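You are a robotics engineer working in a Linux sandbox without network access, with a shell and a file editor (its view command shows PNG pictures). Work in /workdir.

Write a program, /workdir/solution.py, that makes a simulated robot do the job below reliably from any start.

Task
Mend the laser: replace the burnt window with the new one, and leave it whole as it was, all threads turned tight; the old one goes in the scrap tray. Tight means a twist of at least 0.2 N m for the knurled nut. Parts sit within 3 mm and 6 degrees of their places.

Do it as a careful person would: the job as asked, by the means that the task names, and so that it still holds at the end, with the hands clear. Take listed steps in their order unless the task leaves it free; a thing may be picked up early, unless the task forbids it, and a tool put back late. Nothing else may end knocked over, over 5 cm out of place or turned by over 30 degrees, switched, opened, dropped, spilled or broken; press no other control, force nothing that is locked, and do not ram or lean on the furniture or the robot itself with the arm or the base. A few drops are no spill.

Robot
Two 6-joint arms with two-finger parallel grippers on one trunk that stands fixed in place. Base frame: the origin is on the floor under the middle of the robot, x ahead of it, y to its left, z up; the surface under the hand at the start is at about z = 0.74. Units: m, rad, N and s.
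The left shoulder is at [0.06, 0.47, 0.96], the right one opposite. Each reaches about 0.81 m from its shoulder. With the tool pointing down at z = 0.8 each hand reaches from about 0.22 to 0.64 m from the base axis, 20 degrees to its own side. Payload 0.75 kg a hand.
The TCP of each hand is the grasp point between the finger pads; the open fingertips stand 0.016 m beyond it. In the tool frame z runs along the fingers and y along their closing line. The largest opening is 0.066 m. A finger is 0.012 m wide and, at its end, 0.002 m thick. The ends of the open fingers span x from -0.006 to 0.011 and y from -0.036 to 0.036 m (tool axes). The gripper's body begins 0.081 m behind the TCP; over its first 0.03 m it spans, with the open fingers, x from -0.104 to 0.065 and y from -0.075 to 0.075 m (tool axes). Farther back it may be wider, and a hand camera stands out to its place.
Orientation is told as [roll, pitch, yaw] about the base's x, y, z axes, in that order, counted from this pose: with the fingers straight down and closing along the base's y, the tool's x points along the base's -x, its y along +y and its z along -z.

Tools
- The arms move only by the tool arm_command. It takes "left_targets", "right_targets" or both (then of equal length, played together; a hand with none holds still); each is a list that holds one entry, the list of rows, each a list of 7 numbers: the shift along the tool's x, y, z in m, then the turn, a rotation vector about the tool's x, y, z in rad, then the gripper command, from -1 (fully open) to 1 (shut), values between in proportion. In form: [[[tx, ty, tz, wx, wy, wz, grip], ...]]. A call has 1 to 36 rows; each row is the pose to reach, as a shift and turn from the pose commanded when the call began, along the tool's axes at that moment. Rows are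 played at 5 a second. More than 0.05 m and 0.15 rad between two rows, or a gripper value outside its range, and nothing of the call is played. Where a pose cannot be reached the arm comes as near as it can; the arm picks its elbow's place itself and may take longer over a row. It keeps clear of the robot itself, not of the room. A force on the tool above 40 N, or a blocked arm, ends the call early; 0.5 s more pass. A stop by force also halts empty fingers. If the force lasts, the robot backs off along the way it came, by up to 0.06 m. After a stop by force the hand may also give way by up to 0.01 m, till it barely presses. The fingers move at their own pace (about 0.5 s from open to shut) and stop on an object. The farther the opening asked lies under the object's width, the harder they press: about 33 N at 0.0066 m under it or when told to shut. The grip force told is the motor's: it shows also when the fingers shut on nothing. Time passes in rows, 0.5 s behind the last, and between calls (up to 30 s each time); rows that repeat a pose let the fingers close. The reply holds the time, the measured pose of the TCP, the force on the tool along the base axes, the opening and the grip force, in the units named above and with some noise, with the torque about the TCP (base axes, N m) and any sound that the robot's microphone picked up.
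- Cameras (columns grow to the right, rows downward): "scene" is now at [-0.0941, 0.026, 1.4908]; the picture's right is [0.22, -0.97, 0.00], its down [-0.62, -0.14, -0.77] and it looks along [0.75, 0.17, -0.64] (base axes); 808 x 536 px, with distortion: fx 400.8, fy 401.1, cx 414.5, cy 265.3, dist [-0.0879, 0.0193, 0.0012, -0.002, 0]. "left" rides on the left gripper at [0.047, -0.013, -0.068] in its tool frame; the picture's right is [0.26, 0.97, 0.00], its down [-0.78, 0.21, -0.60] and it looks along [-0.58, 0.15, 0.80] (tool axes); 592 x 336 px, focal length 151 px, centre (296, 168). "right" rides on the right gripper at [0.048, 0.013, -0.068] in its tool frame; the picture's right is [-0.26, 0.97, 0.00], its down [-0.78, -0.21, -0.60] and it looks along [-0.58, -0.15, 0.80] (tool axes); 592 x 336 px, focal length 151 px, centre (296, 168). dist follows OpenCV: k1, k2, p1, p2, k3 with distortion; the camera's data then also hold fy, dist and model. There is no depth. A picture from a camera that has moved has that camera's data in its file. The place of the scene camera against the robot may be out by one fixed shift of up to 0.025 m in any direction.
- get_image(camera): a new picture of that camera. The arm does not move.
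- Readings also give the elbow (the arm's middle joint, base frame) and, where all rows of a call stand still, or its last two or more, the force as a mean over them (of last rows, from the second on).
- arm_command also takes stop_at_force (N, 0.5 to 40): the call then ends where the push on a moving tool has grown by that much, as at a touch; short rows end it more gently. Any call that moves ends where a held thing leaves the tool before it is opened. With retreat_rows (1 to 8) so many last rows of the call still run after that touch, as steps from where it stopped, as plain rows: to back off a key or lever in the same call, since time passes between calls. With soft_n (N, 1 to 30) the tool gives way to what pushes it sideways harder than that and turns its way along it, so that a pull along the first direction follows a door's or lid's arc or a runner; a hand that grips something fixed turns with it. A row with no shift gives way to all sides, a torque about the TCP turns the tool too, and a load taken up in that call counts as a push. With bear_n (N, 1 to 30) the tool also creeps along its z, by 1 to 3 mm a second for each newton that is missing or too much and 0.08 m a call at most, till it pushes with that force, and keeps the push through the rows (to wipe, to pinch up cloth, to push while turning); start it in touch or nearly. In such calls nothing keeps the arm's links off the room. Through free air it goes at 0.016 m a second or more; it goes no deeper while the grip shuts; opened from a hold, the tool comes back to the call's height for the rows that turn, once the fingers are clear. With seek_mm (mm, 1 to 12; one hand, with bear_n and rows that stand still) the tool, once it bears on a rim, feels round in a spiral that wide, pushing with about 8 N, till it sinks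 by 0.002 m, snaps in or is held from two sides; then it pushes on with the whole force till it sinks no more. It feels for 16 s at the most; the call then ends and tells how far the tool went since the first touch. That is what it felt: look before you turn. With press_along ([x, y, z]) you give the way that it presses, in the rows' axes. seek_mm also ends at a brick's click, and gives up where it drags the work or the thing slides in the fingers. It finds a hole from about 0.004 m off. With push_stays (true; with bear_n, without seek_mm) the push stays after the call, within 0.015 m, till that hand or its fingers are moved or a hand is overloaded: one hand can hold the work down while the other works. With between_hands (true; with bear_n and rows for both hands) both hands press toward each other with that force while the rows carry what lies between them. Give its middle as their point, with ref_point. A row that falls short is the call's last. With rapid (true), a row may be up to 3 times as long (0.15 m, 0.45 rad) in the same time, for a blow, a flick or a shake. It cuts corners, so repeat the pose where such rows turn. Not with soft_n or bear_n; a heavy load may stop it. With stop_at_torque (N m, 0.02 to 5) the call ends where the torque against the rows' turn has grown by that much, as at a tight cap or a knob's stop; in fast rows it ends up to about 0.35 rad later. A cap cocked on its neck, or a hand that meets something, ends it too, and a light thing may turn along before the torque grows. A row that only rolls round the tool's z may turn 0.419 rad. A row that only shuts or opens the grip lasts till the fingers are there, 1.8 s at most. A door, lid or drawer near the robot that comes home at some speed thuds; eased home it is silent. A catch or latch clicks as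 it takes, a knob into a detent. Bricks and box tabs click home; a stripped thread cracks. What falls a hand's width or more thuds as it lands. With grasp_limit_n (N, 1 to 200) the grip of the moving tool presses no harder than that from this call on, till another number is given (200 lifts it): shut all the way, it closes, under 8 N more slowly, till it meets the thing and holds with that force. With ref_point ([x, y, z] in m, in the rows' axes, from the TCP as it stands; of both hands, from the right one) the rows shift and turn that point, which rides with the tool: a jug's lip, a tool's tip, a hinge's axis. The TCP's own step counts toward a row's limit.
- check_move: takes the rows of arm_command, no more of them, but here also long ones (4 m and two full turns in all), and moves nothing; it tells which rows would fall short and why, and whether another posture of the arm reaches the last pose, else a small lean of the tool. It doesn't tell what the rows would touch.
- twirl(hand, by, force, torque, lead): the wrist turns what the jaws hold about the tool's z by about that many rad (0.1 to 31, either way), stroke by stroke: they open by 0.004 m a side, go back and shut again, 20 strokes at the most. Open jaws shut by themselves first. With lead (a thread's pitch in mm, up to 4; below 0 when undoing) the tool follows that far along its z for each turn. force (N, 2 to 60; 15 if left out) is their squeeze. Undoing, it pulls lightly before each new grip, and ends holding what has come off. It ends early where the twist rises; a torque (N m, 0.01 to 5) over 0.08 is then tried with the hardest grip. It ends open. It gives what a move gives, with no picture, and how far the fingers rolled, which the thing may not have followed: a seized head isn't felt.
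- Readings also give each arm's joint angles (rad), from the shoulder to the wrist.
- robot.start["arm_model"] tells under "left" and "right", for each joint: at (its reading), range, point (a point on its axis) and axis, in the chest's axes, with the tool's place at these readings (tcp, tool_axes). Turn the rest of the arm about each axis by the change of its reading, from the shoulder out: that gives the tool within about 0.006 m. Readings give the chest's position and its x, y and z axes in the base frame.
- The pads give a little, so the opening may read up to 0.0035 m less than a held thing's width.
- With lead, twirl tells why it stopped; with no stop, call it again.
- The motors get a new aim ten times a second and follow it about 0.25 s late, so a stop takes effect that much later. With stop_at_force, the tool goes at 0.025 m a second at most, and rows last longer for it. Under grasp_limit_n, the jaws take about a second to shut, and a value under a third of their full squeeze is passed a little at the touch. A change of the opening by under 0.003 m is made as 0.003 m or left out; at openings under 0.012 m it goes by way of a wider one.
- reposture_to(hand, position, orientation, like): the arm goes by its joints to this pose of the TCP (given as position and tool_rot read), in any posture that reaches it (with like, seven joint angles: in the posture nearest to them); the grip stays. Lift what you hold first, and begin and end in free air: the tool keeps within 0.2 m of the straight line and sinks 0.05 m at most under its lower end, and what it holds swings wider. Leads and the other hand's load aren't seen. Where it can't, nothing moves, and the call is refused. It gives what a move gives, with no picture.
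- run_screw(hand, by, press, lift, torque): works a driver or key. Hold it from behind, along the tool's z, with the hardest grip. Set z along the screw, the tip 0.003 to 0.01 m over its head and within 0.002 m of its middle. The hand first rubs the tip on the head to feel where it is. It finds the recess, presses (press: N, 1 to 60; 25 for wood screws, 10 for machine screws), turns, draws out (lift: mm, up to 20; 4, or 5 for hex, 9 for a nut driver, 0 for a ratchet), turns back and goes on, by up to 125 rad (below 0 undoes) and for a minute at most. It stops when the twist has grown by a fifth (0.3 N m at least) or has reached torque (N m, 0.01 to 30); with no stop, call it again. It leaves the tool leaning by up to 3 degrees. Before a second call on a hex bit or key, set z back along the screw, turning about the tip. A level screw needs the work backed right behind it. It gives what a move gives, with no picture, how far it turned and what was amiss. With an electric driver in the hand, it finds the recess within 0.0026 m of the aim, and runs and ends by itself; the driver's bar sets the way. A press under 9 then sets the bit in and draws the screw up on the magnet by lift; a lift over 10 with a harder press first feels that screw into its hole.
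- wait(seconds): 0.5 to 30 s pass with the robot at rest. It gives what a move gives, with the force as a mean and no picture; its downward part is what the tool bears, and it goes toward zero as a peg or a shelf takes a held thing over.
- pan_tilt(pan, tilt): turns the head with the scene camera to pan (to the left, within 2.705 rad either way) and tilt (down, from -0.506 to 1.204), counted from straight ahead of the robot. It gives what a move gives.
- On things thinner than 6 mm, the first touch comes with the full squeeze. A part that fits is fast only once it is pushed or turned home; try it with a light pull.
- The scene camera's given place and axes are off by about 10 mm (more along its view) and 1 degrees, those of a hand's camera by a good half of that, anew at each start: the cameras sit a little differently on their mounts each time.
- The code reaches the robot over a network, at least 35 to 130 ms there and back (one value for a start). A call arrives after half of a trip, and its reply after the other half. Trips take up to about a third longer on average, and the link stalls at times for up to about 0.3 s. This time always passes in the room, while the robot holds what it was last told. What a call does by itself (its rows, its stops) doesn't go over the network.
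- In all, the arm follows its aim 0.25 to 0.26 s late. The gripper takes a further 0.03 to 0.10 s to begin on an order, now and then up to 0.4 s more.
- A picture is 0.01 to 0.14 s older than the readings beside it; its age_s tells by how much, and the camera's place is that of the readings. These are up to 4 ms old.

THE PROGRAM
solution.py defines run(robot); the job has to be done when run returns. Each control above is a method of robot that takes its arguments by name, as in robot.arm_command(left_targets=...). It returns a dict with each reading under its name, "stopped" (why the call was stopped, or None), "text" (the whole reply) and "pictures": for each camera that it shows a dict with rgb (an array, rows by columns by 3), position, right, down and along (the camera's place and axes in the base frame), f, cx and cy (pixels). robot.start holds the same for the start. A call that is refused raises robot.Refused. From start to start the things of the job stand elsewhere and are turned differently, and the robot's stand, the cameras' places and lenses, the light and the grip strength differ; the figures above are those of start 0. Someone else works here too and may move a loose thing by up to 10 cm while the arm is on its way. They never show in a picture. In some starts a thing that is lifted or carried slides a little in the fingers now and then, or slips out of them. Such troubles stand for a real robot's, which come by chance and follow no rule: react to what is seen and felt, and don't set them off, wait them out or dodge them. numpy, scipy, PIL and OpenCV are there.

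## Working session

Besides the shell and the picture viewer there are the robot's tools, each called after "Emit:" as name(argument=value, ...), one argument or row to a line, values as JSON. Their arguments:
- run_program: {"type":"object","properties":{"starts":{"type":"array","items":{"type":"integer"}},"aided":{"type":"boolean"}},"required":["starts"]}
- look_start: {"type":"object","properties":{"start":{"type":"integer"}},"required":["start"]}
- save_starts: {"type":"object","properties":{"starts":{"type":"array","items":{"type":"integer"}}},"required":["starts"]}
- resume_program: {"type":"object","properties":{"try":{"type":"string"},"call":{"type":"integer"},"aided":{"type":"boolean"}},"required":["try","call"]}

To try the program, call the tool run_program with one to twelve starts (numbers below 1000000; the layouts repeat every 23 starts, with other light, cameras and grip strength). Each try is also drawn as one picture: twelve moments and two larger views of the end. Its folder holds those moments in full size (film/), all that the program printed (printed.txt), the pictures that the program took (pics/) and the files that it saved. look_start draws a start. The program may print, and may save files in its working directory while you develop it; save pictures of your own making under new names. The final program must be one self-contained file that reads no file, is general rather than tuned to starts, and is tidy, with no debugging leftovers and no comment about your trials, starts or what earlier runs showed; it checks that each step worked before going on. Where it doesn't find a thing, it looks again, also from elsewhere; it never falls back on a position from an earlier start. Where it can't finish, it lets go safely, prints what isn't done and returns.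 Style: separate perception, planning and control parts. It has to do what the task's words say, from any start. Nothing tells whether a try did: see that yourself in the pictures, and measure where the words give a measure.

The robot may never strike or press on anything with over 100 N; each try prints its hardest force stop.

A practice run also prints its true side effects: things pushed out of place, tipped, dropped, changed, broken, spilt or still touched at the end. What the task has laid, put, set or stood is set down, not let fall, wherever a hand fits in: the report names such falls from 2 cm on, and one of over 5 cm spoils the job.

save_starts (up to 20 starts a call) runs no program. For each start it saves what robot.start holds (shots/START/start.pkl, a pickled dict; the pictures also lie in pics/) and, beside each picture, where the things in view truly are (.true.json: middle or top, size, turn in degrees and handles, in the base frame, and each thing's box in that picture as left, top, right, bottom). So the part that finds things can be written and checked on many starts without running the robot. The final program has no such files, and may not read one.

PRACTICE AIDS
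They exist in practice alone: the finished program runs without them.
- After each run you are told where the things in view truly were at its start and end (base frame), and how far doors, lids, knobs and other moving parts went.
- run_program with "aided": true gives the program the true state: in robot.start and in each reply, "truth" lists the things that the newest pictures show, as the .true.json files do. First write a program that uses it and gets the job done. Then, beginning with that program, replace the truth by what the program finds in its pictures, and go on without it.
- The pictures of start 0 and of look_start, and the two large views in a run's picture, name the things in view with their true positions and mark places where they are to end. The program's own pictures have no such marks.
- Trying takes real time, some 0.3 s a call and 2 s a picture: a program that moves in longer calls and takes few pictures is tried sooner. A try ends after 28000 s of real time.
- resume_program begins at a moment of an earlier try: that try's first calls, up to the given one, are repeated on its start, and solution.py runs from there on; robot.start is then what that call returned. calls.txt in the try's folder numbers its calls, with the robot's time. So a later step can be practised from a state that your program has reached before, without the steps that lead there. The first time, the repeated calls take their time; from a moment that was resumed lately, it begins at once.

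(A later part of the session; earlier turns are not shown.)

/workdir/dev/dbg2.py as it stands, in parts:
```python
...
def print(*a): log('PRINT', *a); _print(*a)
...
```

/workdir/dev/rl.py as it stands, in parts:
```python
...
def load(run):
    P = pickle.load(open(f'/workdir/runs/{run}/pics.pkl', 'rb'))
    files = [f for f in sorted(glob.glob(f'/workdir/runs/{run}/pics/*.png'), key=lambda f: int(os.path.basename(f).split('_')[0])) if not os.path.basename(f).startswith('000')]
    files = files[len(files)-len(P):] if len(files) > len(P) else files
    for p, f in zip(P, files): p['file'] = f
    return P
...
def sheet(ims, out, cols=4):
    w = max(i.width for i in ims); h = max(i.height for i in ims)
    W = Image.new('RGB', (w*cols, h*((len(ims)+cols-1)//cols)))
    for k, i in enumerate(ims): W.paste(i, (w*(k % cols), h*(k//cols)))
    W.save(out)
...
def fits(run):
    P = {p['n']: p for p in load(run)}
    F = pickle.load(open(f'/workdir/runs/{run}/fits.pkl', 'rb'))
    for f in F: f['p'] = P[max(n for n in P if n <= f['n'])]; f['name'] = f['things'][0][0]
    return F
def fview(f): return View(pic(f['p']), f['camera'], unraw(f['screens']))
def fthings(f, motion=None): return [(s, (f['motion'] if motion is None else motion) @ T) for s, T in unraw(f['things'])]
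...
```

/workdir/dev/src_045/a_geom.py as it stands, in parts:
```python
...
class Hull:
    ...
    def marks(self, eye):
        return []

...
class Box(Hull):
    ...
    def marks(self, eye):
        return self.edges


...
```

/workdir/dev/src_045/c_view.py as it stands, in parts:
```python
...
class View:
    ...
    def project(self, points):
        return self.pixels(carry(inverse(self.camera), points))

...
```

```bash
cd /workdir; cat dev/dbg.py dev/dbg2.py dev/mk.sh dev/rl.py dev/tr.sh dev/ed.py dev/t_plan.py
```

```text
import pickle, time
np.set_printoptions(precision=1, suppress=True, linewidth=220)
LOGF = open('log.txt', 'w')
def log(*a):
    LOGF.write(' '.join(str(x) for x in a)+'\n'); LOGF.flush()
PICS = []
class Spy:
    def __init__(s, robot):
        s._r = robot; s.start = robot.start; s.Refused = robot.Refused; s.n = 0; s.last = robot.start; s.truth = robot.start.get('truth')
    def __getattr__(s, name):
        f = getattr(s._r, name)
        def call(**k):
            s.n += 1
            try: r = f(**k)
            except Exception as e:
                log(f'#{s.n} {name} REFUSED', e); raise
            if r.get('truth'): s.truth = r['truth']
            if name == 'get_image':
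                log(f'#{s.n} image', k['camera'])
                PICS.append(dict(n=s.n, cam=k['camera'], pic={a: b for a, b in r['pictures'][k['camera']].items() if a != 'rgb'}, read={a: b for a, b in s.last.items() if a not in ('pictures', 'text', 'truth')}, truth=r.get('truth')))
                pickle.dump(PICS, open('pics.pkl', 'wb'))
                return r
            if 'left_position' not in r:
                log(f'#{s.n} {name}', r['text'][:300]); return r
            s.last = r
            side = k.get('hand') or ('right' if 'right_targets' in k else 'left')
            o = {a: b for a, b in k.items() if not a.endswith('targets') and a != 'hand'}
            rows = k.get(side + '_targets')
            mv = '' if not rows else f'{len(rows[0])}r {np.array(rows[0][-1][:3])*1000} g{rows[0][-1][6]:.2f}'
            extra = [l for l in r['text'].split('\n') if l and not l.startswith(('time_s', 'left_', 'right_', 'chest', 'head', 'left joints', 'right joints', 'stopped', 'stops so far'))]
            g = lambda n: np.array(r[f'{side}_{n}'])
            log(f"#{s.n} t{r['time_s']:.0f} {name[:3]} {side[0]} {mv} {o or ''} p{g('position')*1000} r{np.degrees(g('tool_rot'))} F{g('wrist_force')} T{(g('wrist_torque')*100).round()} w{g('width')*1000:.1f} gf{g('gripper_force')}", r['stopped'] or '', extra or '')
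            return r
        return call

def _wrap(cls, name, show):
    f = getattr(cls, name)
    def g(self, *a, **k):
        n = SPY[0].n
        try: r = f(self, *a, **k)
        except Trouble as e:
            if not getattr(e, 'told', 0): e.told = 1; log(f'!! TROUBLE in {name}: {e}')
            raise
        try: s = show(self, r, SPY[0].n-n, *a, **k)
        except Exception as e: s = f'SHOWFAIL {name} {e}'
        if s: log(s)
        return r
    setattr(cls, name, g)
SPY = []
def _tr(part=None):
    return [(t['name'][:4], (np.array(t['centre'])*1000).round().tolist(), t['yaw'], t['tilt']) for t in SPY[0].truth or [] if 'centre' in t and (part is None or t['name'].split()[-1] == part.name.split()[-1])]
_P = lambda T: None if T is None else f'{T[:3,3]*1000} {turn_of(T[:3,:3])/DEG}'
_wrap(Fit, '__init__', lambda s, r, n, *a, **k: f'   fit {s.score:.2f} {s.count} ' + (f'{s.change[:3]/DEG} {s.change[3:]*1000}' if s.count else ''))
_wrap(Eye, 'sight', lambda s, r, n, *a, **k: f'  sight {r} twist {turn_of(s.arm.twist)/DEG} offset {s.arm.offset*1000}')
_wrap(Arm, 'settle', lambda s, r, n, g, *a, **k: f'  settle {r} {n} {gap(s.tool, g)[0]*1000} {gap(s.tool, g)[1]/DEG} st {s.chain.stretch(s.reading):.3f}')
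_wrap(Hand, '_check_hold', lambda s, r, n, *a: f'  held {_P(s.arm.tool @ s.hold)} in {s.hold[:3,3]*1000} {_tr(s.load)}')
_wrap(Hand, '_sight', lambda s, r, n, *a, **k: s.load and f'  toseat {gap(s.bench.seat(s.load), s.arm.tool @ s.hold)[0]*1000} tilt {tilt_of(s.arm.tool @ s.hold)/DEG:.1f}')
_wrap(Hand, '_find', lambda s, r, n, p, *a: f'  found {_P(p.pose)} {_tr(p)}')
_wrap(Hand, '_touch_down', lambda s, r, n, *a: f'  touch {r*1000:.1f} {n}')
_wrap(Hand, '_comes_free', lambda s, r, n, *a: f'  free {r} {n}')
_wrap(Hand, '_twist_home', lambda s, r, n, *a: f'  twist {r} {n} {s.arm.twisting:.2f}')
_wrap(Hand, '_grip', lambda s, r, n, p, g, o: f'  grip {s.arm.opening*1000:.1f} {gap(s.arm.tool, g)[0]*1000} {n}')
_wrap(Hand, 'sees_seated', lambda s, r, n, *a: f'  seated {r}')
_wrap(Job, 'inspect', lambda s, r, n, p, g: f'= inspect {_P(g)} -> {_P(r)} {_tr(p)}')
_wrap(Job, 'search', lambda s, r, n, p, *a: f'= search {p.name} {_P(p.pose)} {_tr(p)}')
for _n in 'calibrate get_bearings drag pick lay lay_in_tray lift_off put_on unscrew start_nut tighten'.split():
    _wrap(Hand, _n, lambda s, r, n, *a, _n=_n: f'= {_n} {s.arm.side} done in {n}')
FITS = []
_NAMES = {id(v): k for k, v in dict(BODY=BODY, NUT=NUT.shape, NOZZLE=NOZZLE.shape, BLOCK=BLOCK.shape, WINDOW=WINDOW.shape, TRAY=TRAY.shape, STUD_END=STUD_END).items()}
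def _raw(things): return [(_NAMES.get(id(sh)) or [(s.corners, s.planes) for s in sh if hasattr(s, 'planes')], T) for sh, T in things]
def _keep(s, r, n, *a, **k):
    if s.things:
        FITS.append(dict(n=SPY[0].n, camera=s.view.camera, screens=_raw(s.view.screens), things=_raw(s.things), pivot=s.pivot, doubt=s.doubt, tries=a[4] if len(a) > 4 else 4, score=s.score, motion=s.motion))
        pickle.dump(FITS, open('fits.pkl', 'wb'))
_wrap(Fit, '__init__', _keep)
def _dump(job):
    b = job.bench
    state = dict(steps=len(job.steps), laser=b.laser, bare=np.packbits(b.bare), error=job.scout.error, parts=[(p.pose, p.seated, p.half_turns) for p in b.parts],
                 hands=[(h.eye.mount, {k: getattr(h.arm, k) for k in 'twist offset order aim sag play grip mass'.split()}) for h in job.hands])
    import zlib, base64
    open(f'state{len(job.steps):02d}_{SPY[0].n}.py', 'w').write('STATE=' + repr(base64.b64encode(zlib.compress(pickle.dumps(state)))) + '\n')
def _restore(job):
    import zlib, base64
    s = pickle.loads(zlib.decompress(base64.b64decode(STATE))); b = job.bench
    b.laser = s['laser']; b.bare = np.unpackbits(s['bare'])[:190*420].reshape(190, 420).astype(bool); job.scout.error = s['error']
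    for p, v in zip(b.parts, s['parts']): p.pose, p.seated, p.half_turns = v
    for h, (m, d) in zip(job.hands, s['hands']): h.eye.mount = m; h.arm.__dict__.update(d)
    job.steps[:] = job.steps[-s['steps']:]
_persist = Job.persist
def _p2(job, name, step, part):
    h = job.hands[0]; h.arm._play([h.arm.order], [h.arm.grip])
    _dump(job); log(f'== STEP {job.steps[0][0]} t={SPY[0].last["time_s"]:.0f} real={time.time()-T0:.0f}')
    return _persist(job, name, step, part)
Job.persist = _p2
T0 = time.time()
if 'STATE' in globals(): Job.prepare = _restore
_print = print
def print(*a): log('PRINT', *a); _print(*a)
def run(robot):
    SPY.append(Spy(robot))
    try: (MAIN if 'MAIN' in globals() else Job.run)(Job(SPY[0]))
    except Exception:
        import traceback; t = traceback.format_exc(); log(t); _print('CRASH', t[-300:])
    log(f'== END real={time.time()-T0:.0f}')
#!/bin/bash
# usage: mk.sh [extra files...]  -> solution.py
cd /workdir; cat dev/src/*.py "$@" > solution.py; python3 -m py_compile solution.py
"""offline replay helpers: exec with the current model"""
import glob, pickle, zlib, base64, json, os
from PIL import Image, ImageDraw
src = ''.join(open(f).read() for f in sorted(glob.glob('/workdir/dev/src/*.py')))
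exec(src)
np.set_printoptions(precision=2, suppress=True, linewidth=200)
def load(run):
    P = pickle.load(open(f'/workdir/runs/{run}/pics.pkl', 'rb'))
    files = [f for f in sorted(glob.glob(f'/workdir/runs/{run}/pics/*.png'), key=lambda f: int(os.path.basename(f).split('_')[0])) if not os.path.basename(f).startswith('000')]
    files = files[len(files)-len(P):] if len(files) > len(P) else files
    for p, f in zip(P, files): p['file'] = f
    return P
def pic(p):
    return dict(p['pic'], rgb=np.array(Image.open(p['file']).convert('RGB')))
def state(run, n):
    fs = sorted(glob.glob(f'/workdir/runs/{run}/state*.py'), key=lambda f: int(f.split('_')[-1][:-3]))
    f = [f for f in fs if int(f.split('_')[-1][:-3]) >= n] or fs[-1:]
    d = {}; exec(open(f[0]).read(), d)
    return pickle.loads(zlib.decompress(base64.b64decode(d['STATE'])))
def reading(p):
    s = p['cam']
    return pose(p['read'][s+'_position'], Rotation.from_euler('xyz', p['read'][s+'_tool_rot']).as_matrix() @ TOOL_DOWN)
def draw(view, things, out=None, crop=None, scale=4, more=()):
    im = Image.fromarray(view.rgb); im = im.resize((im.width*scale, im.height*scale), Image.BICUBIC); d = ImageDraw.Draw(im)
    for th, col in [(things, (0, 255, 0))] + [(m, (255, 0, 0)) for m in more]:
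        for x, y in (view.project(view.marks(th)[0]) + 0.5) * scale: d.ellipse((x-1, y-1, x+1, y+1), fill=col)
    if crop == 'auto':
        at = view.project(view.marks(things)[0]); c = (at.min(0)+at.max(0))/2; h = max((at.max(0)-at.min(0)).max()/2+12, 40)
        crop = (*(c-h), *(c+h)); im = im.crop([int(v*scale) for v in crop]).resize((400, 400), Image.BICUBIC)
    elif crop: im = im.crop([v*scale for v in crop])
    if out: im.save(out)
    return im
def sheet(ims, out, cols=4):
    w = max(i.width for i in ims); h = max(i.height for i in ims)
    W = Image.new('RGB', (w*cols, h*((len(ims)+cols-1)//cols)))
    for k, i in enumerate(ims): W.paste(i, (w*(k % cols), h*(k//cols)))
    W.save(out)
def unraw(things):
    out = []
    for sh, T in things:
        if isinstance(sh, str): sh = getattr(globals()[sh], 'shape', globals()[sh])
        else:
            hs = []
            for c, pl in sh:
                h = Hull.__new__(Hull); h.corners, h.planes = c, pl; hs.append(h)
            sh = hs
        out.append((sh, T))
    return out
def fits(run):
    P = {p['n']: p for p in load(run)}
    F = pickle.load(open(f'/workdir/runs/{run}/fits.pkl', 'rb'))
    for f in F: f['p'] = P[max(n for n in P if n <= f['n'])]; f['name'] = f['things'][0][0]
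    return F
def fview(f): return View(pic(f['p']), f['camera'], unraw(f['screens']))
def fthings(f, motion=None): return [(s, (f['motion'] if motion is None else motion) @ T) for s, T in unraw(f['things'])]
def refit(f): return Fit(fview(f), unraw(f['things']), f['pivot'], f['doubt'], f['tries'])
def show(fs, out='/tmp/a.png', cols=4):
    ims = []
    for f in fs:
        im = draw(fview(f), fthings(f), crop='auto'); ImageDraw.Draw(im).text((3, 3), f"{f['n']} {f['name']} {f['score']:.2f}", fill=(255, 255, 0)); ims.append(im)
    sheet(ims, out, cols)
#!/bin/bash
# tr.sh run k before [after]: log lines around the k-th TROUBLE
f=/workdir/runs/$1/log.txt; n=$(grep -n "TROUBLE" $f | sed -n "$2p" | cut -d: -f1)
sed -n "$((n-$3)),$((n+${4:-0}))p" $f | grep -v "^PRINT" | sed -E 's/ +/ /g; s/\[ /[/g; s/ T\[[^]]*\]//; s/ gf[0-9.]+//' | cut -c1-${W:-210}
def sub(f, a, b):
    p='/workdir/dev/src/'+f; s=open(p).read(); assert s.count(a)==1,(f,s.count(a),a); open(p,'w').write(s.replace(a,b))
import sys; sys.path.insert(0,'/workdir')
from solution import *
import pickle, time
np.set_printoptions(precision=0, suppress=True, linewidth=200)
class R:
    def __init__(s,L):
        s.start=pickle.load(open(f'/workdir/shots/{L}/start.pkl','rb')); s.d=pickle.load(open(f'/workdir/surv/{L}.pkl','rb'))
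    def get_image(s,camera): return dict(pictures=dict(scene=s.d['pic']))
    def pan_tilt(s,**k): pass
rng=np.random.default_rng(int(sys.argv[1]) if len(sys.argv)>1 else 0)
D=lambda T: f'{T[:2,3]*1000}{yaw_of(T)/DEG:.0f}'
for L in (map(int,sys.argv[2].split(",")) if len(sys.argv)>2 else range(23)):
    t=time.time(); r=R(L); j=Job(r); b=j.bench
    tr={t['name']:t for t in r.d['truth'] if 'centre' in t}
    b.place_laser(j.scout.find_laser(b.laser_things(), b.nozzle.seat))
    sh=pose((*(np.array(tr['copper nozzle']['centre'][:2])-b.laser[:2,3]),0)); b.place_laser(sh@b.laser); j.scout.error=sh@j.scout.error
    for h in j.hands: h.arm.twist=turn(rng.normal(size=3)*2.3*DEG); h.rest=lambda: None
    j.views=lambda *a: iter([j.survey()]); j.inspect=lambda p,g: (print('INSPECT',p.name,D(g)), g)[1]
    s=f'{L}'
    for p in (b.tray,b.new):
        j.search(p); s+=f' e{(p.pose[:2,3]-tr[p.name]["centre"][:2])*1000}' if p.name in tr else ''
    def lay(h):
        def f(spot): h.load.pose=spot; h.load=None
        return f
    for h in j.hands: h.lay=lay(h)
    for h in j.hands: h.drag=lambda p,T,sh: print('DRAG')
    try:
        def pick(h):
            def f(p,g):
                global s
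                h.load=p; h.hold=inverse(g); s+=f' | {h.arm.side[0]} {D(p.pose)} lean{(g[:3,:3].T@-UP)[:2]*100} al{g[1,3]*1000:.0f}'; p.pose=None
            return f
        for h in j.hands: h.pick=pick(h)
        j.lay_ready(b.new); j.survey(); s+=' >'
        for p in (*b.nuts,b.nozzle,b.block):
            h=j.fitter(p); h.load=p; h.hold=inverse((hand_pose(UP*NUT_PADS,0)@FROM_PADS) if p.kind is NUT else plate_grip(p.kind,h.sign)); p.seated=False; p.pose=None
            j.park(h); s+=f' {h.arm.side[0]}{D(p.pose)}'
        b.burnt.seated=False; b.burnt.pose=b.tray.pose
        j.fetch(b.new)
    except Trouble as e: s+=f' TROUBLE {e}'
    print(s, f'{time.time()-t:.0f}s')
```

```bash
cd /workdir; for f in runs/04[2-5]_start*/log.txt; do n=$(grep -c "left the tool" $f); if [ $n -gt 0 ]; then echo "== $f"; grep -B1 "left the tool" $f | sed -E 's/ +/ /g; s/\[ /[/g; s/ T\[[^]]*\]//; s/ gf[0-9.]+//' | cut -c1-200; fi; done; ls runs/045_start132
```

```text
== runs/045_start118/log.txt
#344 t679 arm l 1r [3.2 0.8 -11.2] g1.00 p[447. 25.5 909.7] r[4.6 15.3 91.7] F[-8.8 7.9 -7.7] w43.4 
#345 t682 arm l 10r [4.1 15.7 -61.7] g1.00 p[435.8 37.4 983.2] r[4. 15.8 91.2] F[-7.7 7.9 -4.9] w0.0 stopped in row 10 (left hand): the held thing left the tool; the commanded pose is now the measured
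== runs/045_start123/log.txt
#463 t880 arm l 13r [21.9 -0.8 -100.6] g1.00 p[334.3 339. 908.1] r[-0.5 12.7 90. ] F[-1. -0.9 -9.5] w43.8 
#464 t883 arm l 16r [220.8 -68.2 48.8] g1.00 p[399.6 137.9 913.5] r[-1.6 12.7 89.3] F[2.4 -2.3 0.5] w0.0 stopped in row 12 (left hand): the held thing left the tool; the commanded pose is now the meas
== runs/045_start237/log.txt
#321 t602 arm l 12r [45. -33.8 162.1] g1.00 p[330. 338.1 907.5] r[-5.1 12.3 84.3] F[5.6 -0.9 -3.7] w43.8 
#322 t606 arm l 14r [-29. 10.5 120.7] g1.00 p[334.6 337.2 795.7] r[-5.8 12.4 83.4] F[4.3 -1.5 1.8] w0.0 stopped in row 10 (left hand): the held thing left the tool; the commanded pose is now the measu
calls.txt
film
film.png
fits.pkl
log.txt
pics
pics.pkl
printed.txt
solution.py
state01_749.py
state02_640.py
state03_520.py
state04_481.py
state05_442.py
state06_400.py
state07_366.py
state08_334.py
state09_296.py
state10_184.py
state11_89.py
state12_53.py
```

```bash
cd /workdir; for s in 118 123 132 237; do echo "=== $s"; grep -E "^(PRINT|== STEP|= search|= inspect|!! TROUBLE|== END)" runs/045_start$s/log.txt | sed -E 's/ +/ /g; s/\[ /[/g' | cut -c1-230; done
```

```text
=== 118
= search scrap tray [453.3 292.4 740. ] [0. 0. -1.5] [('scra', [448.0, 280.0, 755.0], -90.0, 0)]
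= search new window [502.7 -96.8 740. ] [0. 0. -82.1] [('new ', [496.0, -105.0, 746.0], 8.0, 0), ('burn', [443.0, 10.0, 826.0], -90.0, 0)]
== STEP lay the new window ready t=115 real=81
== STEP take off the left nut t=215 real=148
== STEP take off the right nut t=376 real=248
== STEP take off the nozzle t=554 real=351
== STEP take off the air jet block t=628 real=403
!! TROUBLE in lay: it slipped out of the fingers
PRINT Could not yet take off the air jet block: it slipped out of the fingers.
= search scrap tray [453.1 292.6 740. ] [0. 0. -1.5] [('scra', [448.0, 280.0, 755.0], -90.0, 0)]
= inspect [678. 240. 740.] [0. 0. -75.] -> None [('air ', [232.0, -63.0, 747.0], 114.0, 180)]
= inspect [477. 87. 833.] [0. 0. 60.] -> None [('air ', [232.0, -63.0, 747.0], 114.0, 180)]
= search air jet block [237.3 -54.2 740. ] [0. 0. 24.7] [('air ', [232.0, -63.0, 747.0], 114.0, 180)]
!! TROUBLE in settle: the right arm did not get through
PRINT Could not yet take off the air jet block: the right arm did not get through.
= search scrap tray [453.3 292.6 740. ] [0. 0. -1.5] [('scra', [448.0, 280.0, 755.0], -90.0, 0)]
= inspect [717. -102. 740.] [0. 0. 0.] -> [719.9 -96.2 731.7] [-4.2 -23.5 9.5] [('air ', [235.0, -61.0, 747.0], 118.0, 180)]
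= search air jet block [719.9 -96.2 731.7] [-4.2 -23.5 9.5] [('air ', [235.0, -61.0, 747.0], 118.0, 180)]
PRINT Could not yet take off the air jet block: no hand can get at the air jet block.
= search scrap tray [453.3 292.7 740. ] [0. 0. -1.6] [('scra', [448.0, 280.0, 755.0], -90.0, 0)]
= inspect [717. -102. 740.] [0. 0. 0.] -> [719.6 -91.5 729.4] [-4.7 -23.7 9.5] [('air ', [235.0, -61.0, 747.0], 118.0, 180)]
= search air jet block [719.6 -91.5 729.4] [-4.7 -23.7 9.5] [('air ', [235.0, -61.0, 747.0], 118.0, 180)]
PRINT Could not yet take off the air jet block: no hand can get at the air jet block.
= search scrap tray [453.3 292.7 740. ] [0. 0. -1.6] [('scra', [448.0, 280.0, 755.0], -90.0, 0)]
= inspect [717. -102. 740.] [0. 0. 0.] -> [720.7 -97.6 731.3] [-6.3 -23.4 9.2] [('air ', [235.0, -61.0, 747.0], 118.0, 180)]
= search air jet block [720.7 -97.6 731.3] [-6.3 -23.4 9.2] [('air ', [235.0, -61.0, 747.0], 118.0, 180)]
PRINT Could not yet take off the air jet block: no hand can get at the air jet block.
= search scrap tray [453.2 292.7 740. ] [0. 0. -1.6] [('scra', [448.0, 280.0, 755.0], -90.0, 0)]
= inspect [717. -102. 740.] [0. 0. 0.] -> [719.8 -97.3 731.1] [-6.3 -23.2 9.2] [('air ', [235.0, -61.0, 747.0], 118.0, 180)]
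= search air jet block [719.8 -97.3 731.1] [-6.3 -23.2 9.2] [('air ', [235.0, -61.0, 747.0], 118.0, 180)]
PRINT Stopped: no hand can get at the air jet block. Not done: take off the air jet block; put the burnt window into the scrap tray; put on the new window; put on the air jet block; put on the nozzle; screw the left nut tight; scr
== END real=625
=== 123
= search scrap tray [447.8 380.1 740. ] [0. 0. -2.2] [('scra', [448.0, 380.0, 755.0], -90.0, 0)]
= search new window [517.1 -39.6 740. ] [0. 0. 70.7] [('new ', [517.0, -35.0, 746.0], 161.0, 0), ('burn', [443.0, 110.0, 826.0], -90.0, 0)]
== STEP lay the new window ready t=104 real=86
== STEP take off the left nut t=191 real=147
== STEP take off the right nut t=331 real=241
== STEP take off the nozzle t=496 real=343
== STEP take off the air jet block t=546 real=379
== STEP put the burnt window into the scrap tray t=603 real=419
== STEP put on the new window t=663 real=458
!! TROUBLE in _find: the new window is not where it was
PRINT Could not yet put on the new window: the new window is not where it was.
= search scrap tray [447.8 380. 740. ] [0. 0. -1.3] [('scra', [448.0, 380.0, 755.0], -90.0, 0)]
= search new window [275.7 -80. 740. ] [0. 0. 5.9] [('new ', [277.0, -77.0, 746.0], -84.0, 0), ('burn', [447.0, 383.0, 750.0], -89.0, 0)]
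== STEP put on the air jet block t=772 real=537
== STEP put on the nozzle t=853 real=607
!! TROUBLE in put_on: it slipped out of the fingers
PRINT Could not yet put on the nozzle: it slipped out of the fingers.
= search scrap tray [450.6 380.1 740. ] [0. 0. 0.2] [('scra', [448.0, 380.0, 755.0], -90.0, 0)]
= inspect [360. 153. 740.] [0. 0. -80.] -> None [('copp', [311.0, 147.0, 762.0], -145.0, 90)]
= inspect [309. 141. 740.] [0. 0. -55.] -> [315. 134.3 755.2] [-35.6 -66.3 -48.2] [('copp', [311.0, 147.0, 762.0], -145.0, 90)]
= search nozzle [315. 134.3 755.2] [-35.6 -66.3 -48.2] [('copp', [311.0, 147.0, 762.0], -145.0, 90)]
PRINT Could not yet put on the nozzle: no hand can get at the nozzle.
= search scrap tray [450.4 380.1 740. ] [0. 0. 0.2] [('scra', [448.0, 380.0, 755.0], -90.0, 0)]
= inspect [360. 153. 740.] [0. 0. -80.] -> None [('copp', [311.0, 147.0, 762.0], -145.0, 90)]
= inspect [714. -24. 740.] [0. 0. 5.] -> [706.6 -16.3 757.1] [7.5 64. -9.5] [('copp', [311.0, 147.0, 762.0], -145.0, 90)]
= search nozzle [706.6 -16.3 757.1] [7.5 64. -9.5] [('copp', [311.0, 147.0, 762.0], -145.0, 90)]
PRINT Could not yet put on the nozzle: no hand can get at the nozzle.
= search scrap tray [450.8 380.2 740. ] [0. 0. 0.2] [('scra', [448.0, 380.0, 755.0], -90.0, 0)]
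= inspect [360. 153. 740.] [0. 0. -80.] -> None [('copp', [311.0, 147.0, 762.0], -145.0, 90)]
= search nozzle [692.9 -38.3 740. ] [0. 0. -9.3] [('copp', [311.0, 147.0, 762.0], -145.0, 90)]
PRINT Could not yet put on the nozzle: no hand can get at the nozzle.
= search scrap tray [450.8 380.1 740. ] [0. 0. 0.2] [('scra', [448.0, 380.0, 755.0], -90.0, 0)]
= inspect [714. -21. 740.] [0. 0. 5.] -> [706.6 -16.8 753.6] [7.1 65. -9.7] [('copp', [311.0, 147.0, 762.0], -145.0, 90)]
= search nozzle [706.6 -16.8 753.6] [7.1 65. -9.7] [('copp', [311.0, 147.0, 762.0], -145.0, 90)]
PRINT Could not yet put on the nozzle: no hand can get at the nozzle.
= search scrap tray [450.5 380.2 740. ] [0. 0. 0.2] [('scra', [448.0, 380.0, 755.0], -90.0, 0)]
= inspect [714. -24. 740.] [0. 0. 5.] -> [706. -16.9 756.9] [6.7 64.6 -10. ] [('copp', [311.0, 147.0, 762.0], -145.0, 90)]
= search nozzle [706. -16.9 756.9] [6.7 64.6 -10. ] [('copp', [311.0, 147.0, 762.0], -145.0, 90)]
PRINT Stopped: no hand can get at the nozzle. Not done: put on the nozzle; screw the left nut tight; screw the right nut tight; leave the burnt window in the scrap tray.
== END real=878
=== 132
= search scrap tray [447.9 291.3 740. ] [0. 0. 1.7] [('scra', [448.0, 280.0, 755.0], -90.0, 0)]
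= search new window [330.4 -60. 740. ] [0. 0. 25.4] [('new ', [321.0, -63.0, 750.0], 114.0, 0), ('burn', [443.0, 10.0, 826.0], -90.0, 0)]
== STEP lay the new window ready t=118 real=86
== STEP take off the left nut t=202 real=154
== STEP take off the right nut t=358 real=255
== STEP take off the nozzle t=550 real=366
== STEP take off the air jet block t=623 real=415
== STEP put the burnt window into the scrap tray t=685 real=454
== STEP put on the new window t=752 real=496
== STEP put on the air jet block t=821 real=552
== STEP put on the nozzle t=889 real=601
== STEP screw the left nut tight t=956 real=650
== STEP screw the right nut tight t=1150 real=791
== STEP leave the burnt window in the scrap tray t=1353 real=929
= search scrap tray [447.8 291.6 740. ] [0. 0. 1.9] [('scra', [448.0, 280.0, 755.0], -90.0, 0)]
= search burnt window [451.3 288.2 740. ] [0. 0. 1.1] [('new ', [443.0, 9.0, 826.0], 90.0, 0), ('burn', [452.0, 278.0, 750.0], -91.0, 0)]
PRINT The laser is mended, and the burnt window lies in the scrap tray.
== END real=948
=== 237
= search scrap tray [445.6 276.2 740. ] [0. 0. -1.4] [('scra', [448.0, 280.0, 755.0], -90.0, 0)]
= search new window [512.4 -230.8 740. ] [0. 0. -61.7] [('new ', [509.0, -223.0, 750.0], -152.0, 0), ('burn', [443.0, 10.0, 826.0], -90.0, 0)]
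== STEP lay the new window ready t=116 real=84
== STEP take off the left nut t=203 real=141
== STEP take off the right nut t=352 real=238
== STEP take off the nozzle t=526 real=340
!! TROUBLE in _touch_down: the left arm did not get through
PRINT Could not yet take off the nozzle: the left arm did not get through.
= search scrap tray [445.6 276. 740. ] [0. 0. -1.4] [('scra', [448.0, 280.0, 755.0], -90.0, 0)]
!! TROUBLE in lay: it slipped out of the fingers
PRINT Could not yet take off the nozzle: it slipped out of the fingers.
= search scrap tray [445. 276.7 740. ] [0. 0. -1.2] [('scra', [448.0, 280.0, 755.0], -90.0, 0)]
= search nozzle [333.9 321.4 740. ] [0. 0. 5.2] [('copp', [335.0, 328.0, 758.0], -86.0, 0)]
== STEP take off the air jet block t=622 real=409
== STEP put the burnt window into the scrap tray t=687 real=451
== STEP put on the new window t=756 real=502
== STEP put on the air jet block t=825 real=555
== STEP put on the nozzle t=891 real=601
== STEP screw the left nut tight t=958 real=651
== STEP screw the right nut tight t=1140 real=780
== STEP leave the burnt window in the scrap tray t=1334 real=909
= search scrap tray [445.5 276.1 740. ] [0. 0. -1.5] [('scra', [448.0, 280.0, 755.0], -90.0, 0)]
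= search burnt window [450.8 279.6 740. ] [0. 0. 1.6] [('new ', [444.0, 9.0, 826.0], 90.0, 0), ('burn', [449.0, 284.0, 750.0], -89.0, 0)]
PRINT The laser is mended, and the burnt window lies in the scrap tray.
== END real=926
```

```bash
cd /workdir; python3 - <<'E'
import pickle,glob
for d in sorted(glob.glob('runs/045_start*')):
    P=pickle.load(open(d+'/pics.pkl','rb'))
    first={};last={}
    for p in P:
        for t in p['truth'] or []:
            if 'centre' in t:
                first.setdefault(t['name'],t); last[t['name']]=t
    print(d[-3:], [(n[:6], first[n]['yaw'], last[n]['yaw'], last[n]['tilt']) for n in first if n[:3] in ('air','cop','new')])
print([ (n,t.get('size')) for n,t in first.items()])
E
cat runs/045_start132/printed.txt | tail -20
```

```text
118 [('new wi', 8.0, 91.0, 0), ('air je', -90.0, 118.0, 180), ('copper', -90.0, -91.0, 0)]
123 [('new wi', 161.0, -90.0, 0), ('air je', -90.0, -90.0, 0), ('copper', -90.0, -145.0, 90)]
132 [('new wi', 114.0, 90.0, 0), ('air je', -90.0, -90.0, 0), ('copper', -90.0, -91.0, 0)]
234 [('new wi', 43.0, -90.0, 0), ('air je', -90.0, -90.0, 0), ('copper', -90.0, -90.0, 0)]
237 [('new wi', -152.0, 90.0, 0), ('air je', -90.0, -90.0, 0), ('copper', -90.0, -90.0, 0)]
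243 [('new wi', 90.0, 90.0, 0), ('air je', -90.0, -90.0, 0), ('copper', -90.0, -90.0, 0)]
249 [('new wi', -58.0, 90.0, 0), ('air je', -90.0, -90.0, 0), ('copper', -90.0, -90.0, 0)]
252 [('new wi', 135.0, 90.0, 0), ('air je', -90.0, -90.0, 0), ('copper', -90.0, -90.0, 0)]
255 [('new wi', 57.0, 90.0, 0), ('air je', -90.0, -90.0, 0), ('copper', -90.0, -90.0, 0)]
270 [('new wi', 114.0, 90.0, 0), ('air je', -90.0, -90.0, 0), ('copper', -90.0, -90.0, 0)]
273 [('new wi', -138.0, 90.0, 0), ('air je', -90.0, -90.0, 0), ('copper', -90.0, -91.0, 0)]
274 [('new wi', -123.0, -90.0, 0), ('air je', -90.0, -90.0, 0), ('copper', -90.0, -90.0, 0)]
[('new window', [0.12, 0.044, 0.013]), ('air jet block', [0.142, 0.044, 0.014]), ('copper nozzle', [0.12, 0.044, 0.036]), ('knurled nut', [0.026, 0.026, 0.026]), ('burnt window', [0.12, 0.044, 0.013]), ('scrap tray', [0.17, 0.11, 0.03]), ('clean pad', [0.15, 0.074, 0.004]), ('leaflet', [0.42, 0.193, 0.265])]
The laser is mended, and the burnt window lies in the scrap tray.
```

View /workdir/runs/045_start118/film.png

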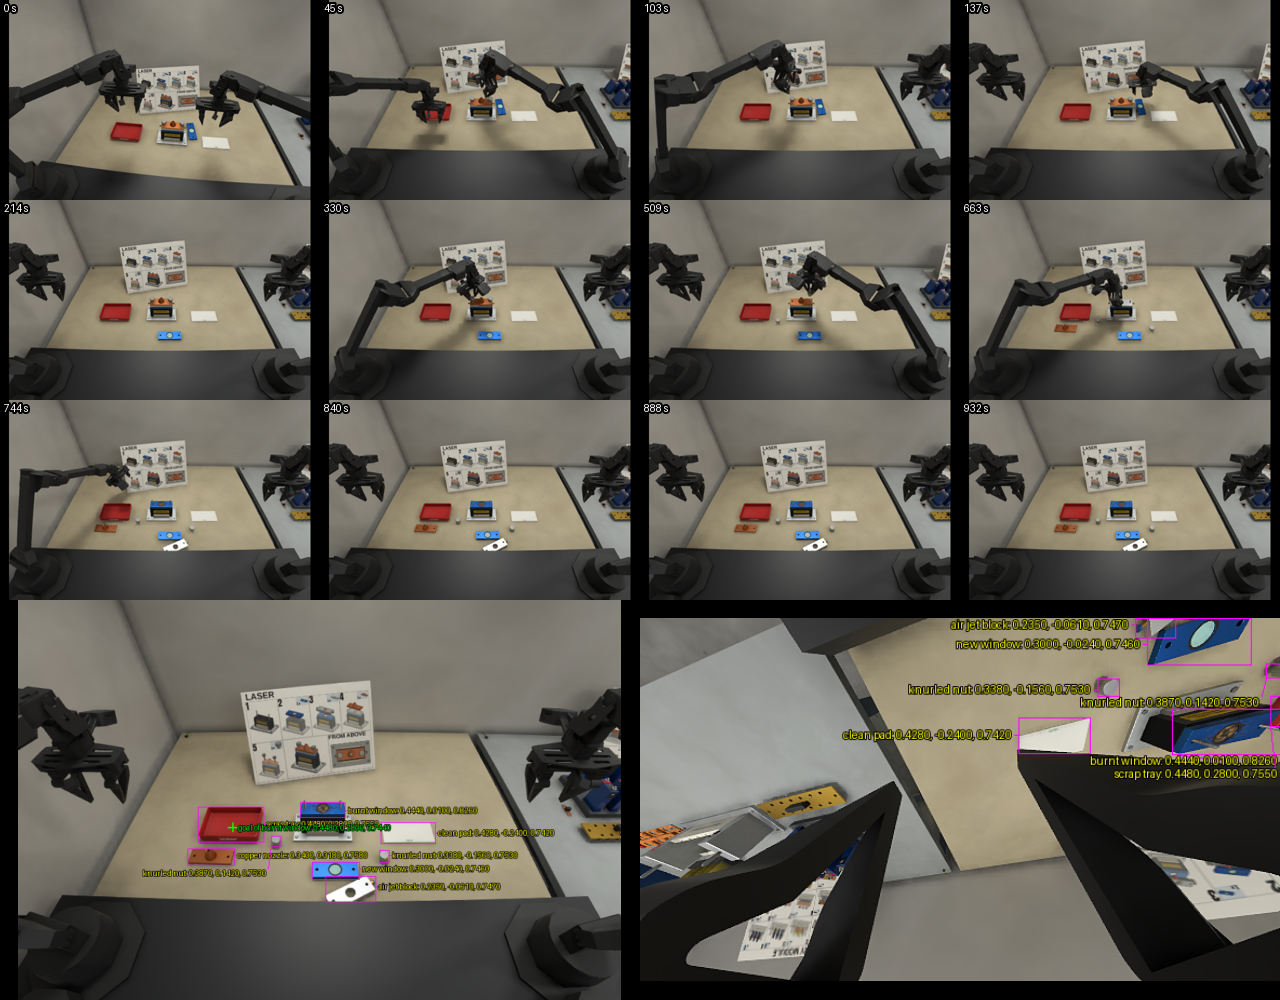

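```bash
cd /workdir; cat > /tmp/q.py <<'E'
exec(open('/workdir/dev/rl.py').read())
F=[f for f in fits('045_start118') if f['name']=='BLOCK']
print([(f['n'],round(f['score'],2)) for f in F])
G=[f for f in fits('045_start132') if f['name']=='BLOCK']
print([(f['n'],round(f['score'],2)) for f in G])
def crop(f):
    v=fview(f); at=v.project(v.marks(fthings(f))[0]); c=(at.min(0)+at.max(0))/2; h=max((at.max(0)-at.min(0)).max()/2+25,40)
    return Image.fromarray(v.rgb).crop([int(x) for x in (*(c-h),*(c+h))]).resize((500,500),Image.BICUBIC)
good=[f for f in F if f['score']>0.6 and f['n']>345]
print([f['n'] for f in good])
sel=good[:1]+good[1:3]+[f for f in G if f['score']>0.6][3:6]
sheet([crop(f) for f in sel],'/tmp/a.png',3)
E
python3 /tmp/q.py
```

```text
[(337, np.float64(0.78)), (343, np.float64(0.84)), (349, np.float64(0.64)), (357, np.float64(0.38)), (357, np.float64(0.23)), (357, np.float64(0.21)), (357, np.float64(0.34)), (357, np.float64(0.19)), (357, np.float64(0.41)), (357, np.float64(0.23)), (357, np.float64(0.46)), (357, np.float64(0.19)), (361, np.float64(0.53)), (361, np.float64(0.53)), (361, np.float64(0.34)), (361, np.float64(0.39)), (361, np.float64(0.52)), (361, np.float64(0.43)), (361, np.float64(0.38)), (361, np.float64(0.4)), (361, np.float64(0.43)), (367, np.float64(0.49)), (367, np.float64(0.34)), (367, np.float64(0.48)), (367, np.float64(0.48)), (367, np.float64(0.5)), (367, np.float64(0.34)), (367, np.float64(0.48)), (367, np.float64(0.49)), (367, np.float64(0.25)), (373, np.float64(0.51)), (373, np.float64(0.42)), (373, np.float64(0.51)), (373, np.float64(0.51)), (373, np.float64(0.46)), (373, np.float64(0.23)), (373, np.float64(0.41)), (373, np.float64(0.51)), (373, np.float64(0.35)), (379, np.float64(0.03)), (379, np.float64(0.28)), (379, np.float64(0.35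)), (382, np.float64(0.09)), (382, np.float64(0.1)), (382, np.float64(0.1)), (382, np.float64(0.1)), (382, np.float64(0.09)), (382, np.float64(0.14)), (382, np.float64(0.13)), (382, np.float64(0.11)), (382, np.float64(0.19)), (385, np.float64(0.12)), (385, np.float64(0.18)), (385, np.float64(0.15)), (385, np.float64(0.16)), (385, np.float64(0.18)), (385, np.float64(0.16)), (385, np.float64(0.09)), (385, np.float64(0.3)), (385, np.float64(0.2)), (388, np.float64(0.21)), (388, np.float64(0.16)), (388, np.float64(0.11)), (388, np.float64(0.19)), (388, np.float64(0.23)), (388, np.float64(0.22)), (388, np.float64(0.16)), (388, np.float64(0.2)), (388, np.float64(0.41)), (393, np.float64(0.69)), (393, np.float64(0.29)), (393, np.float64(0.27)), (393, np.float64(0.28)), (393, np.float64(0.5)), (393, np.float64(0.27)), (393, np.float64(0.39)), (393, np.float64(0.19)), (393, np.float64(0.48)), (393, np.float64(0.32)), (393, np.float64(0.34)), (397, np.float64(0.92)), (399, np.float64(0.9)), (410, np.float64(0.43)), (410, np.float64(0.41)), (414, np.float64(0.58)), (414, np.float64(0.54)), (414, np.float64(0.63)), (414, np.float64(0.58)), (414, np.float64(0.61)), (414, np.float64(0.52)), (414, np.float64(0.57)), (414, np.float64(0.38)), (414, np.float64(0.4)), (422, np.float64(0.43)), (422, np.float64(0.39)), (426, np.float64(0.55)), (426, np.float64(0.58)), (426, np.float64(0.61)), (426, np.float64(0.55)), (426, np.float64(0.61)), (426, np.float64(0.69)), (426, np.float64(0.66)), (426, np.float64(0.37)), (426, np.float64(0.44)), (432, np.float64(0.42)), (432, np.float64(0.4)), (436, np.float64(0.56)), (436, np.float64(0.56)), (436, np.float64(0.62)), (436, np.float64(0.55)), (436, np.float64(0.6)), (436, np.float64(0.68)), (436, np.float64(0.65)), (436, np.float64(0.37)), (436, np.float64(0.45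)), (443, np.float64(0.4)), (443, np.float64(0.37)), (447, np.float64(0.53)), (447, np.float64(0.56)), (447, np.float64(0.6)), (447, np.float64(0.48)), (447, np.float64(0.61)), (447, np.float64(0.68)), (447, np.float64(0.62)), (447, np.float64(0.36)), (447, np.float64(0.44))]
[(345, np.float64(0.8)), (351, np.float64(0.85)), (359, np.float64(0.87)), (365, np.float64(0.88)), (450, np.float64(0.9)), (452, np.float64(0.92)), (456, np.float64(0.89)), (460, np.float64(0.86)), (462, np.float64(0.88)), (464, np.float64(0.87)), (467, np.float64(0.87)), (471, np.float64(0.83)), (474, np.float64(0.83)), (480, np.float64(0.83))]
[349, 393, 397, 399, 414, 414, 426, 426, 426, 426, 436, 436, 436, 436, 447, 447, 447]
```

View /tmp/a.png

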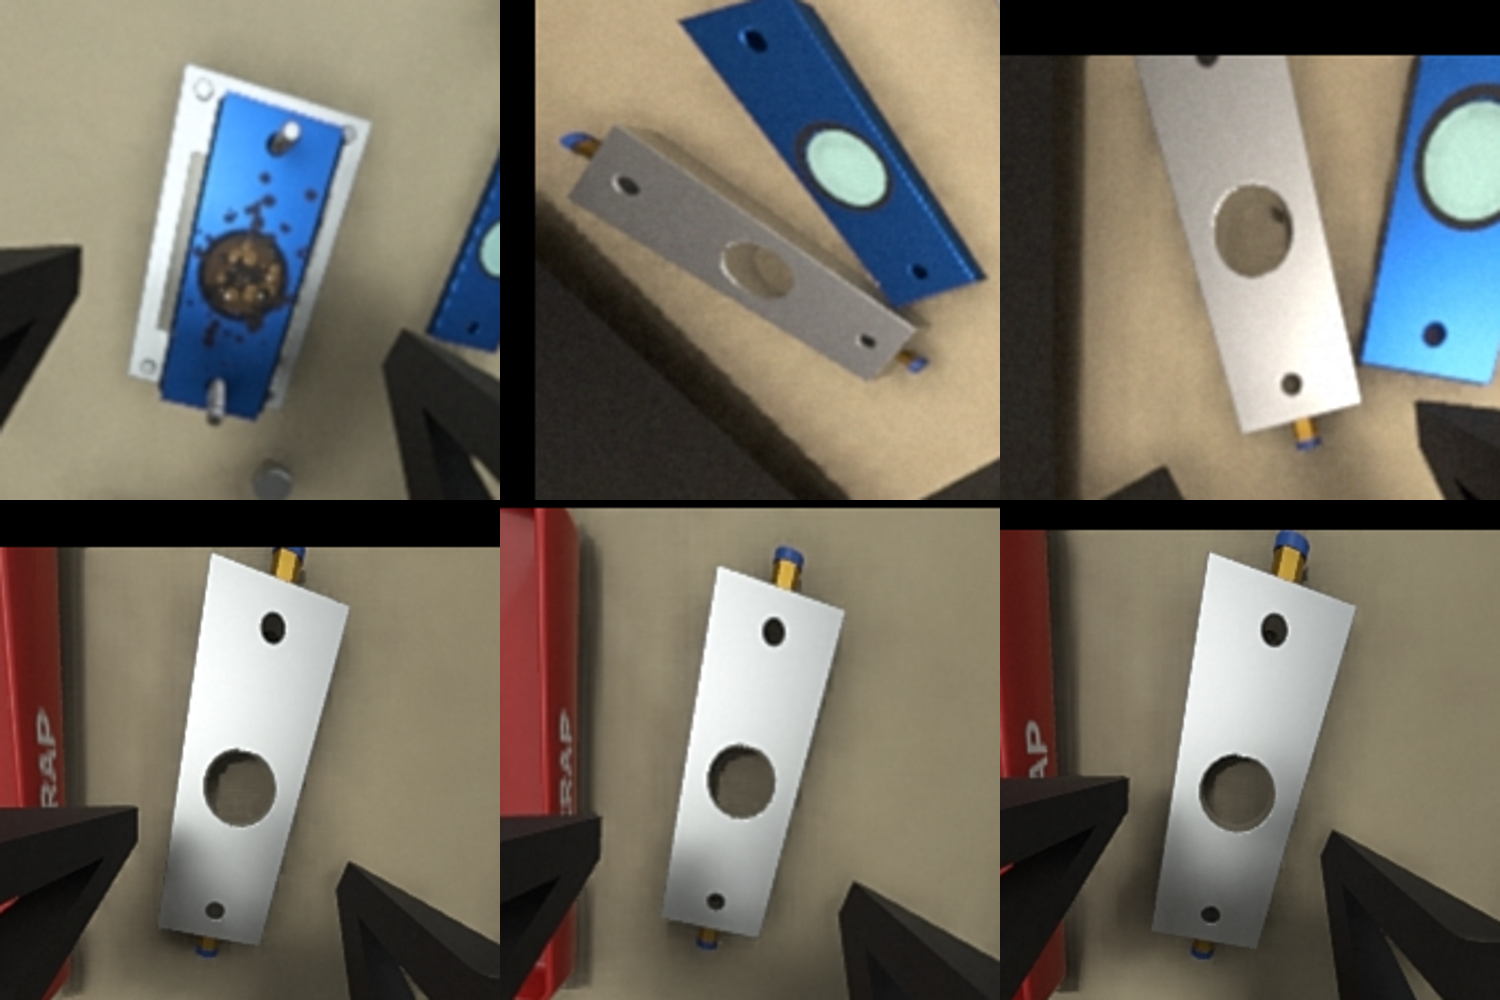

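```bash
cd /workdir; W=200 dev/tr.sh 045_start237 1 14 6; python3 - <<'E'
import pickle,numpy as np
for L in range(23):
    d=pickle.load(open(f'/workdir/surv/{L}.pkl','rb'))
    tr={t['name']:t for t in d['truth'] if 'centre' in t}
    l=tr.get('leaflet'); print(L, np.round(tr['copper nozzle']['centre'][:2],3), l and (np.round(l['centre'],3).tolist(), l['yaw'], l['size']), np.round(tr['new window']['centre'][:2],2) if 'new window' in tr else None)
E
```

```text
#306 t568 arm l 10r [-16.5 27.3 -47.8] g1.00 p[366.5 94.9 972.6] r[16.7 -7.8 85.1] F[1.6 -2.9 -7.7] w43.8 
#307 t570 arm l 6r [5.1 -17.1 58.4] g1.00 p[367.1 97.1 915.5] r[16.2 -7.8 84.9] F[14.2 -15. -1.6] w43.8 
#308 t572 arm l 10r [-16.6 25.9 -48.9] g1.00 p[355.5 108.2 972.5] r[16.3 -7.8 85.3] F[-9.8 11.5 -11.2] w43.8 
#309 t574 arm l 6r [2.1 -14. 60.8] g1.00 p[353.4 111.5 913.4] r[15.6 -7.1 85.4] F[10.5 -12.6 -1.6] w43.8 
#310 t579 arm l 22r [-222.3 30. 37.1] g1.00 p[333.7 339.3 915.8] r[-6.9 12.6 83.2] F[7.3 -1.6 -3.1] w43.8 
#311 t582 arm l 13r [-27.6 15.7 124.7] g1.00 p[333.3 337.3 786.7] r[-6.1 12.5 83.1] F[6.5 -2.1 -5.9] w43.8 
#312 image left
 fit 0.75 135 [-0.1 -0. 0. ] [-0.1 -0. -0.1]
 held [334.3 327.6 773.4] [-0.3 -0.9 -1. ] in [3. 0.1 18. ] [('copp', [337.0, 330.0, 789.0], -89.0, 2)]
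#313 t584 arm l 5r [-6.2 3.5 20.5] g1.00 p[332.7 338. 766. ] r[-5.8 12.4 83.7] F[7.6 -2.5 -5.5] w43.8 
#314 t585 arm l 1r [0. 1.8 0.9] g1.00 p[331.5 338.8 764.2] r[-6.2 12. 84. ] F[9.4 -1.7 -7.6] w43.8 
 settle True 1 [-2.3 0.8 -0.8] [-0.3 1.1 -0.5] st 0.269
#315 t588 arm l 11r [-2.6 -2.2 12.3] g1.00 p[329.1 339. 755.1] r[-5.7 12.5 83.5] F[-10.3 6. 12.9] w44.0 
#316 t589 arm l 4r [-0.3 0.4 3. ] g1.00 p[329.3 338.7 755.1] r[-5.7 12.9 83.2] F[-0.3 0. 2. ] w44.0 stopped in row 3 (left hand): the force on the tool passed its limit at 40 N (the readings are from 
!! TROUBLE in _touch_down: the left arm did not get through
#317 t591 arm l 11r [8.6 -8.6 -31.3] g1.00 p[332.1 338.4 784.3] r[-6.7 12.8 83.1] F[5.7 -0.3 -6.1] w44.0 
#318 t595 arm l 13r [28.1 -12.9 -122.7] g1.00 p[326.9 339.2 907.2] r[-6. 12.7 82.8] F[-1.8 0.1 -8.1] w44.0 
#319 t598 arm l 13r [-44.9 34.3 -157.9] g1.00 p[285.5 423.7 1046.8] r[-6.2 12.6 82.9] F[-4. 0.1 -12. ] w43.8 
#320 image scene
 fit 0.66 150 [-2.6 0.6 -1.4] [-7.2 0.7 -3.3]
0 [0.443 0.01 ] None [ 0.55 -0.14]
1 [0.443 0.01 ] None [ 0.5  -0.22]
2 [0.443 0.01 ] None [ 0.32 -0.17]
3 [0.443 0.01 ] None [ 0.5 -0.1]
4 [0.443 0.01 ] None [ 0.44 -0.18]
5 [0.493 0.11 ] None [ 0.42 -0.21]
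6 [0.493 0.11 ] None [ 0.53 -0.06]
7 [0.443 0.01 ] None [ 0.51 -0.22]
8 [0.443 0.11 ] None [ 0.52 -0.04]
9 [0.443 0.01 ] None [ 0.34 -0.08]
10 [0.443 0.01 ] None [ 0.33 -0.26]
11 [0.443 0.01 ] None [ 0.39 -0.18]
12 [0.443 0.01 ] None [ 0.54 -0.18]
13 [0.443 0.01 ] None [ 0.4  -0.29]
14 [0.493 0.11 ] None [ 0.55 -0.06]
15 [0.443 0.01 ] None [ 0.42 -0.19]
16 [0.443 0.01 ] None [ 0.3  -0.22]
17 [0.443 0.01 ] None [ 0.32 -0.06]
18 [0.443 0.01 ] None [ 0.3  -0.16]
19 [0.443 0.01 ] None [ 0.29 -0.02]
20 [0.443 0.11 ] None [ 0.31 -0.01]
21 [0.493 0.11 ] None [ 0.33 -0.  ]
22 [0.443 0.01 ] None [ 0.44 -0.29]
```

```bash
cd /workdir; python3 - <<'E'
import pickle,glob,json,numpy as np
seen={}
for f in sorted(glob.glob('shots/*/*/*.true.json')+glob.glob('shots/*/*.true.json')):
    L=int(f.split('/')[1])%23
    d=json.load(open(f))
    d=d if isinstance(d,list) else d.get('things',d)
    for t in d:
        if isinstance(t,dict) and t.get('name')=='leaflet': seen[L]=t
for L in sorted(seen): t=seen[L]; print(L,{k:v for k,v in t.items() if k not in('name','box')})
E
```

```text
9 {'centre': [0.652, -0.024, 0.873], 'size': [0.42, 0.193, 0.265], 'yaw': -96.0, 'tilt': 0, 'foot_top_z': [0.74, 1.005]}
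13 {'centre': [0.697, -0.018, 0.873], 'size': [0.42, 0.193, 0.265], 'yaw': -74.0, 'tilt': 0, 'foot_top_z': [0.74, 1.005]}
15 {'centre': [0.698, -0.043, 0.873], 'size': [0.42, 0.193, 0.265], 'yaw': -80.0, 'tilt': 0, 'foot_top_z': [0.74, 1.005]}
18 {'centre': [0.713, 0.086, 0.873], 'size': [0.42, 0.193, 0.265], 'yaw': -85.0, 'tilt': 0, 'foot_top_z': [0.74, 1.005]}
20 {'centre': [0.684, -0.012, 0.873], 'size': [0.42, 0.193, 0.265], 'yaw': -92.0, 'tilt': 0, 'foot_top_z': [0.74, 1.005]}
22 {'centre': [0.674, -0.11, 0.873], 'size': [0.42, 0.193, 0.265], 'yaw': -83.0, 'tilt': 0, 'foot_top_z': [0.74, 1.005]}
```

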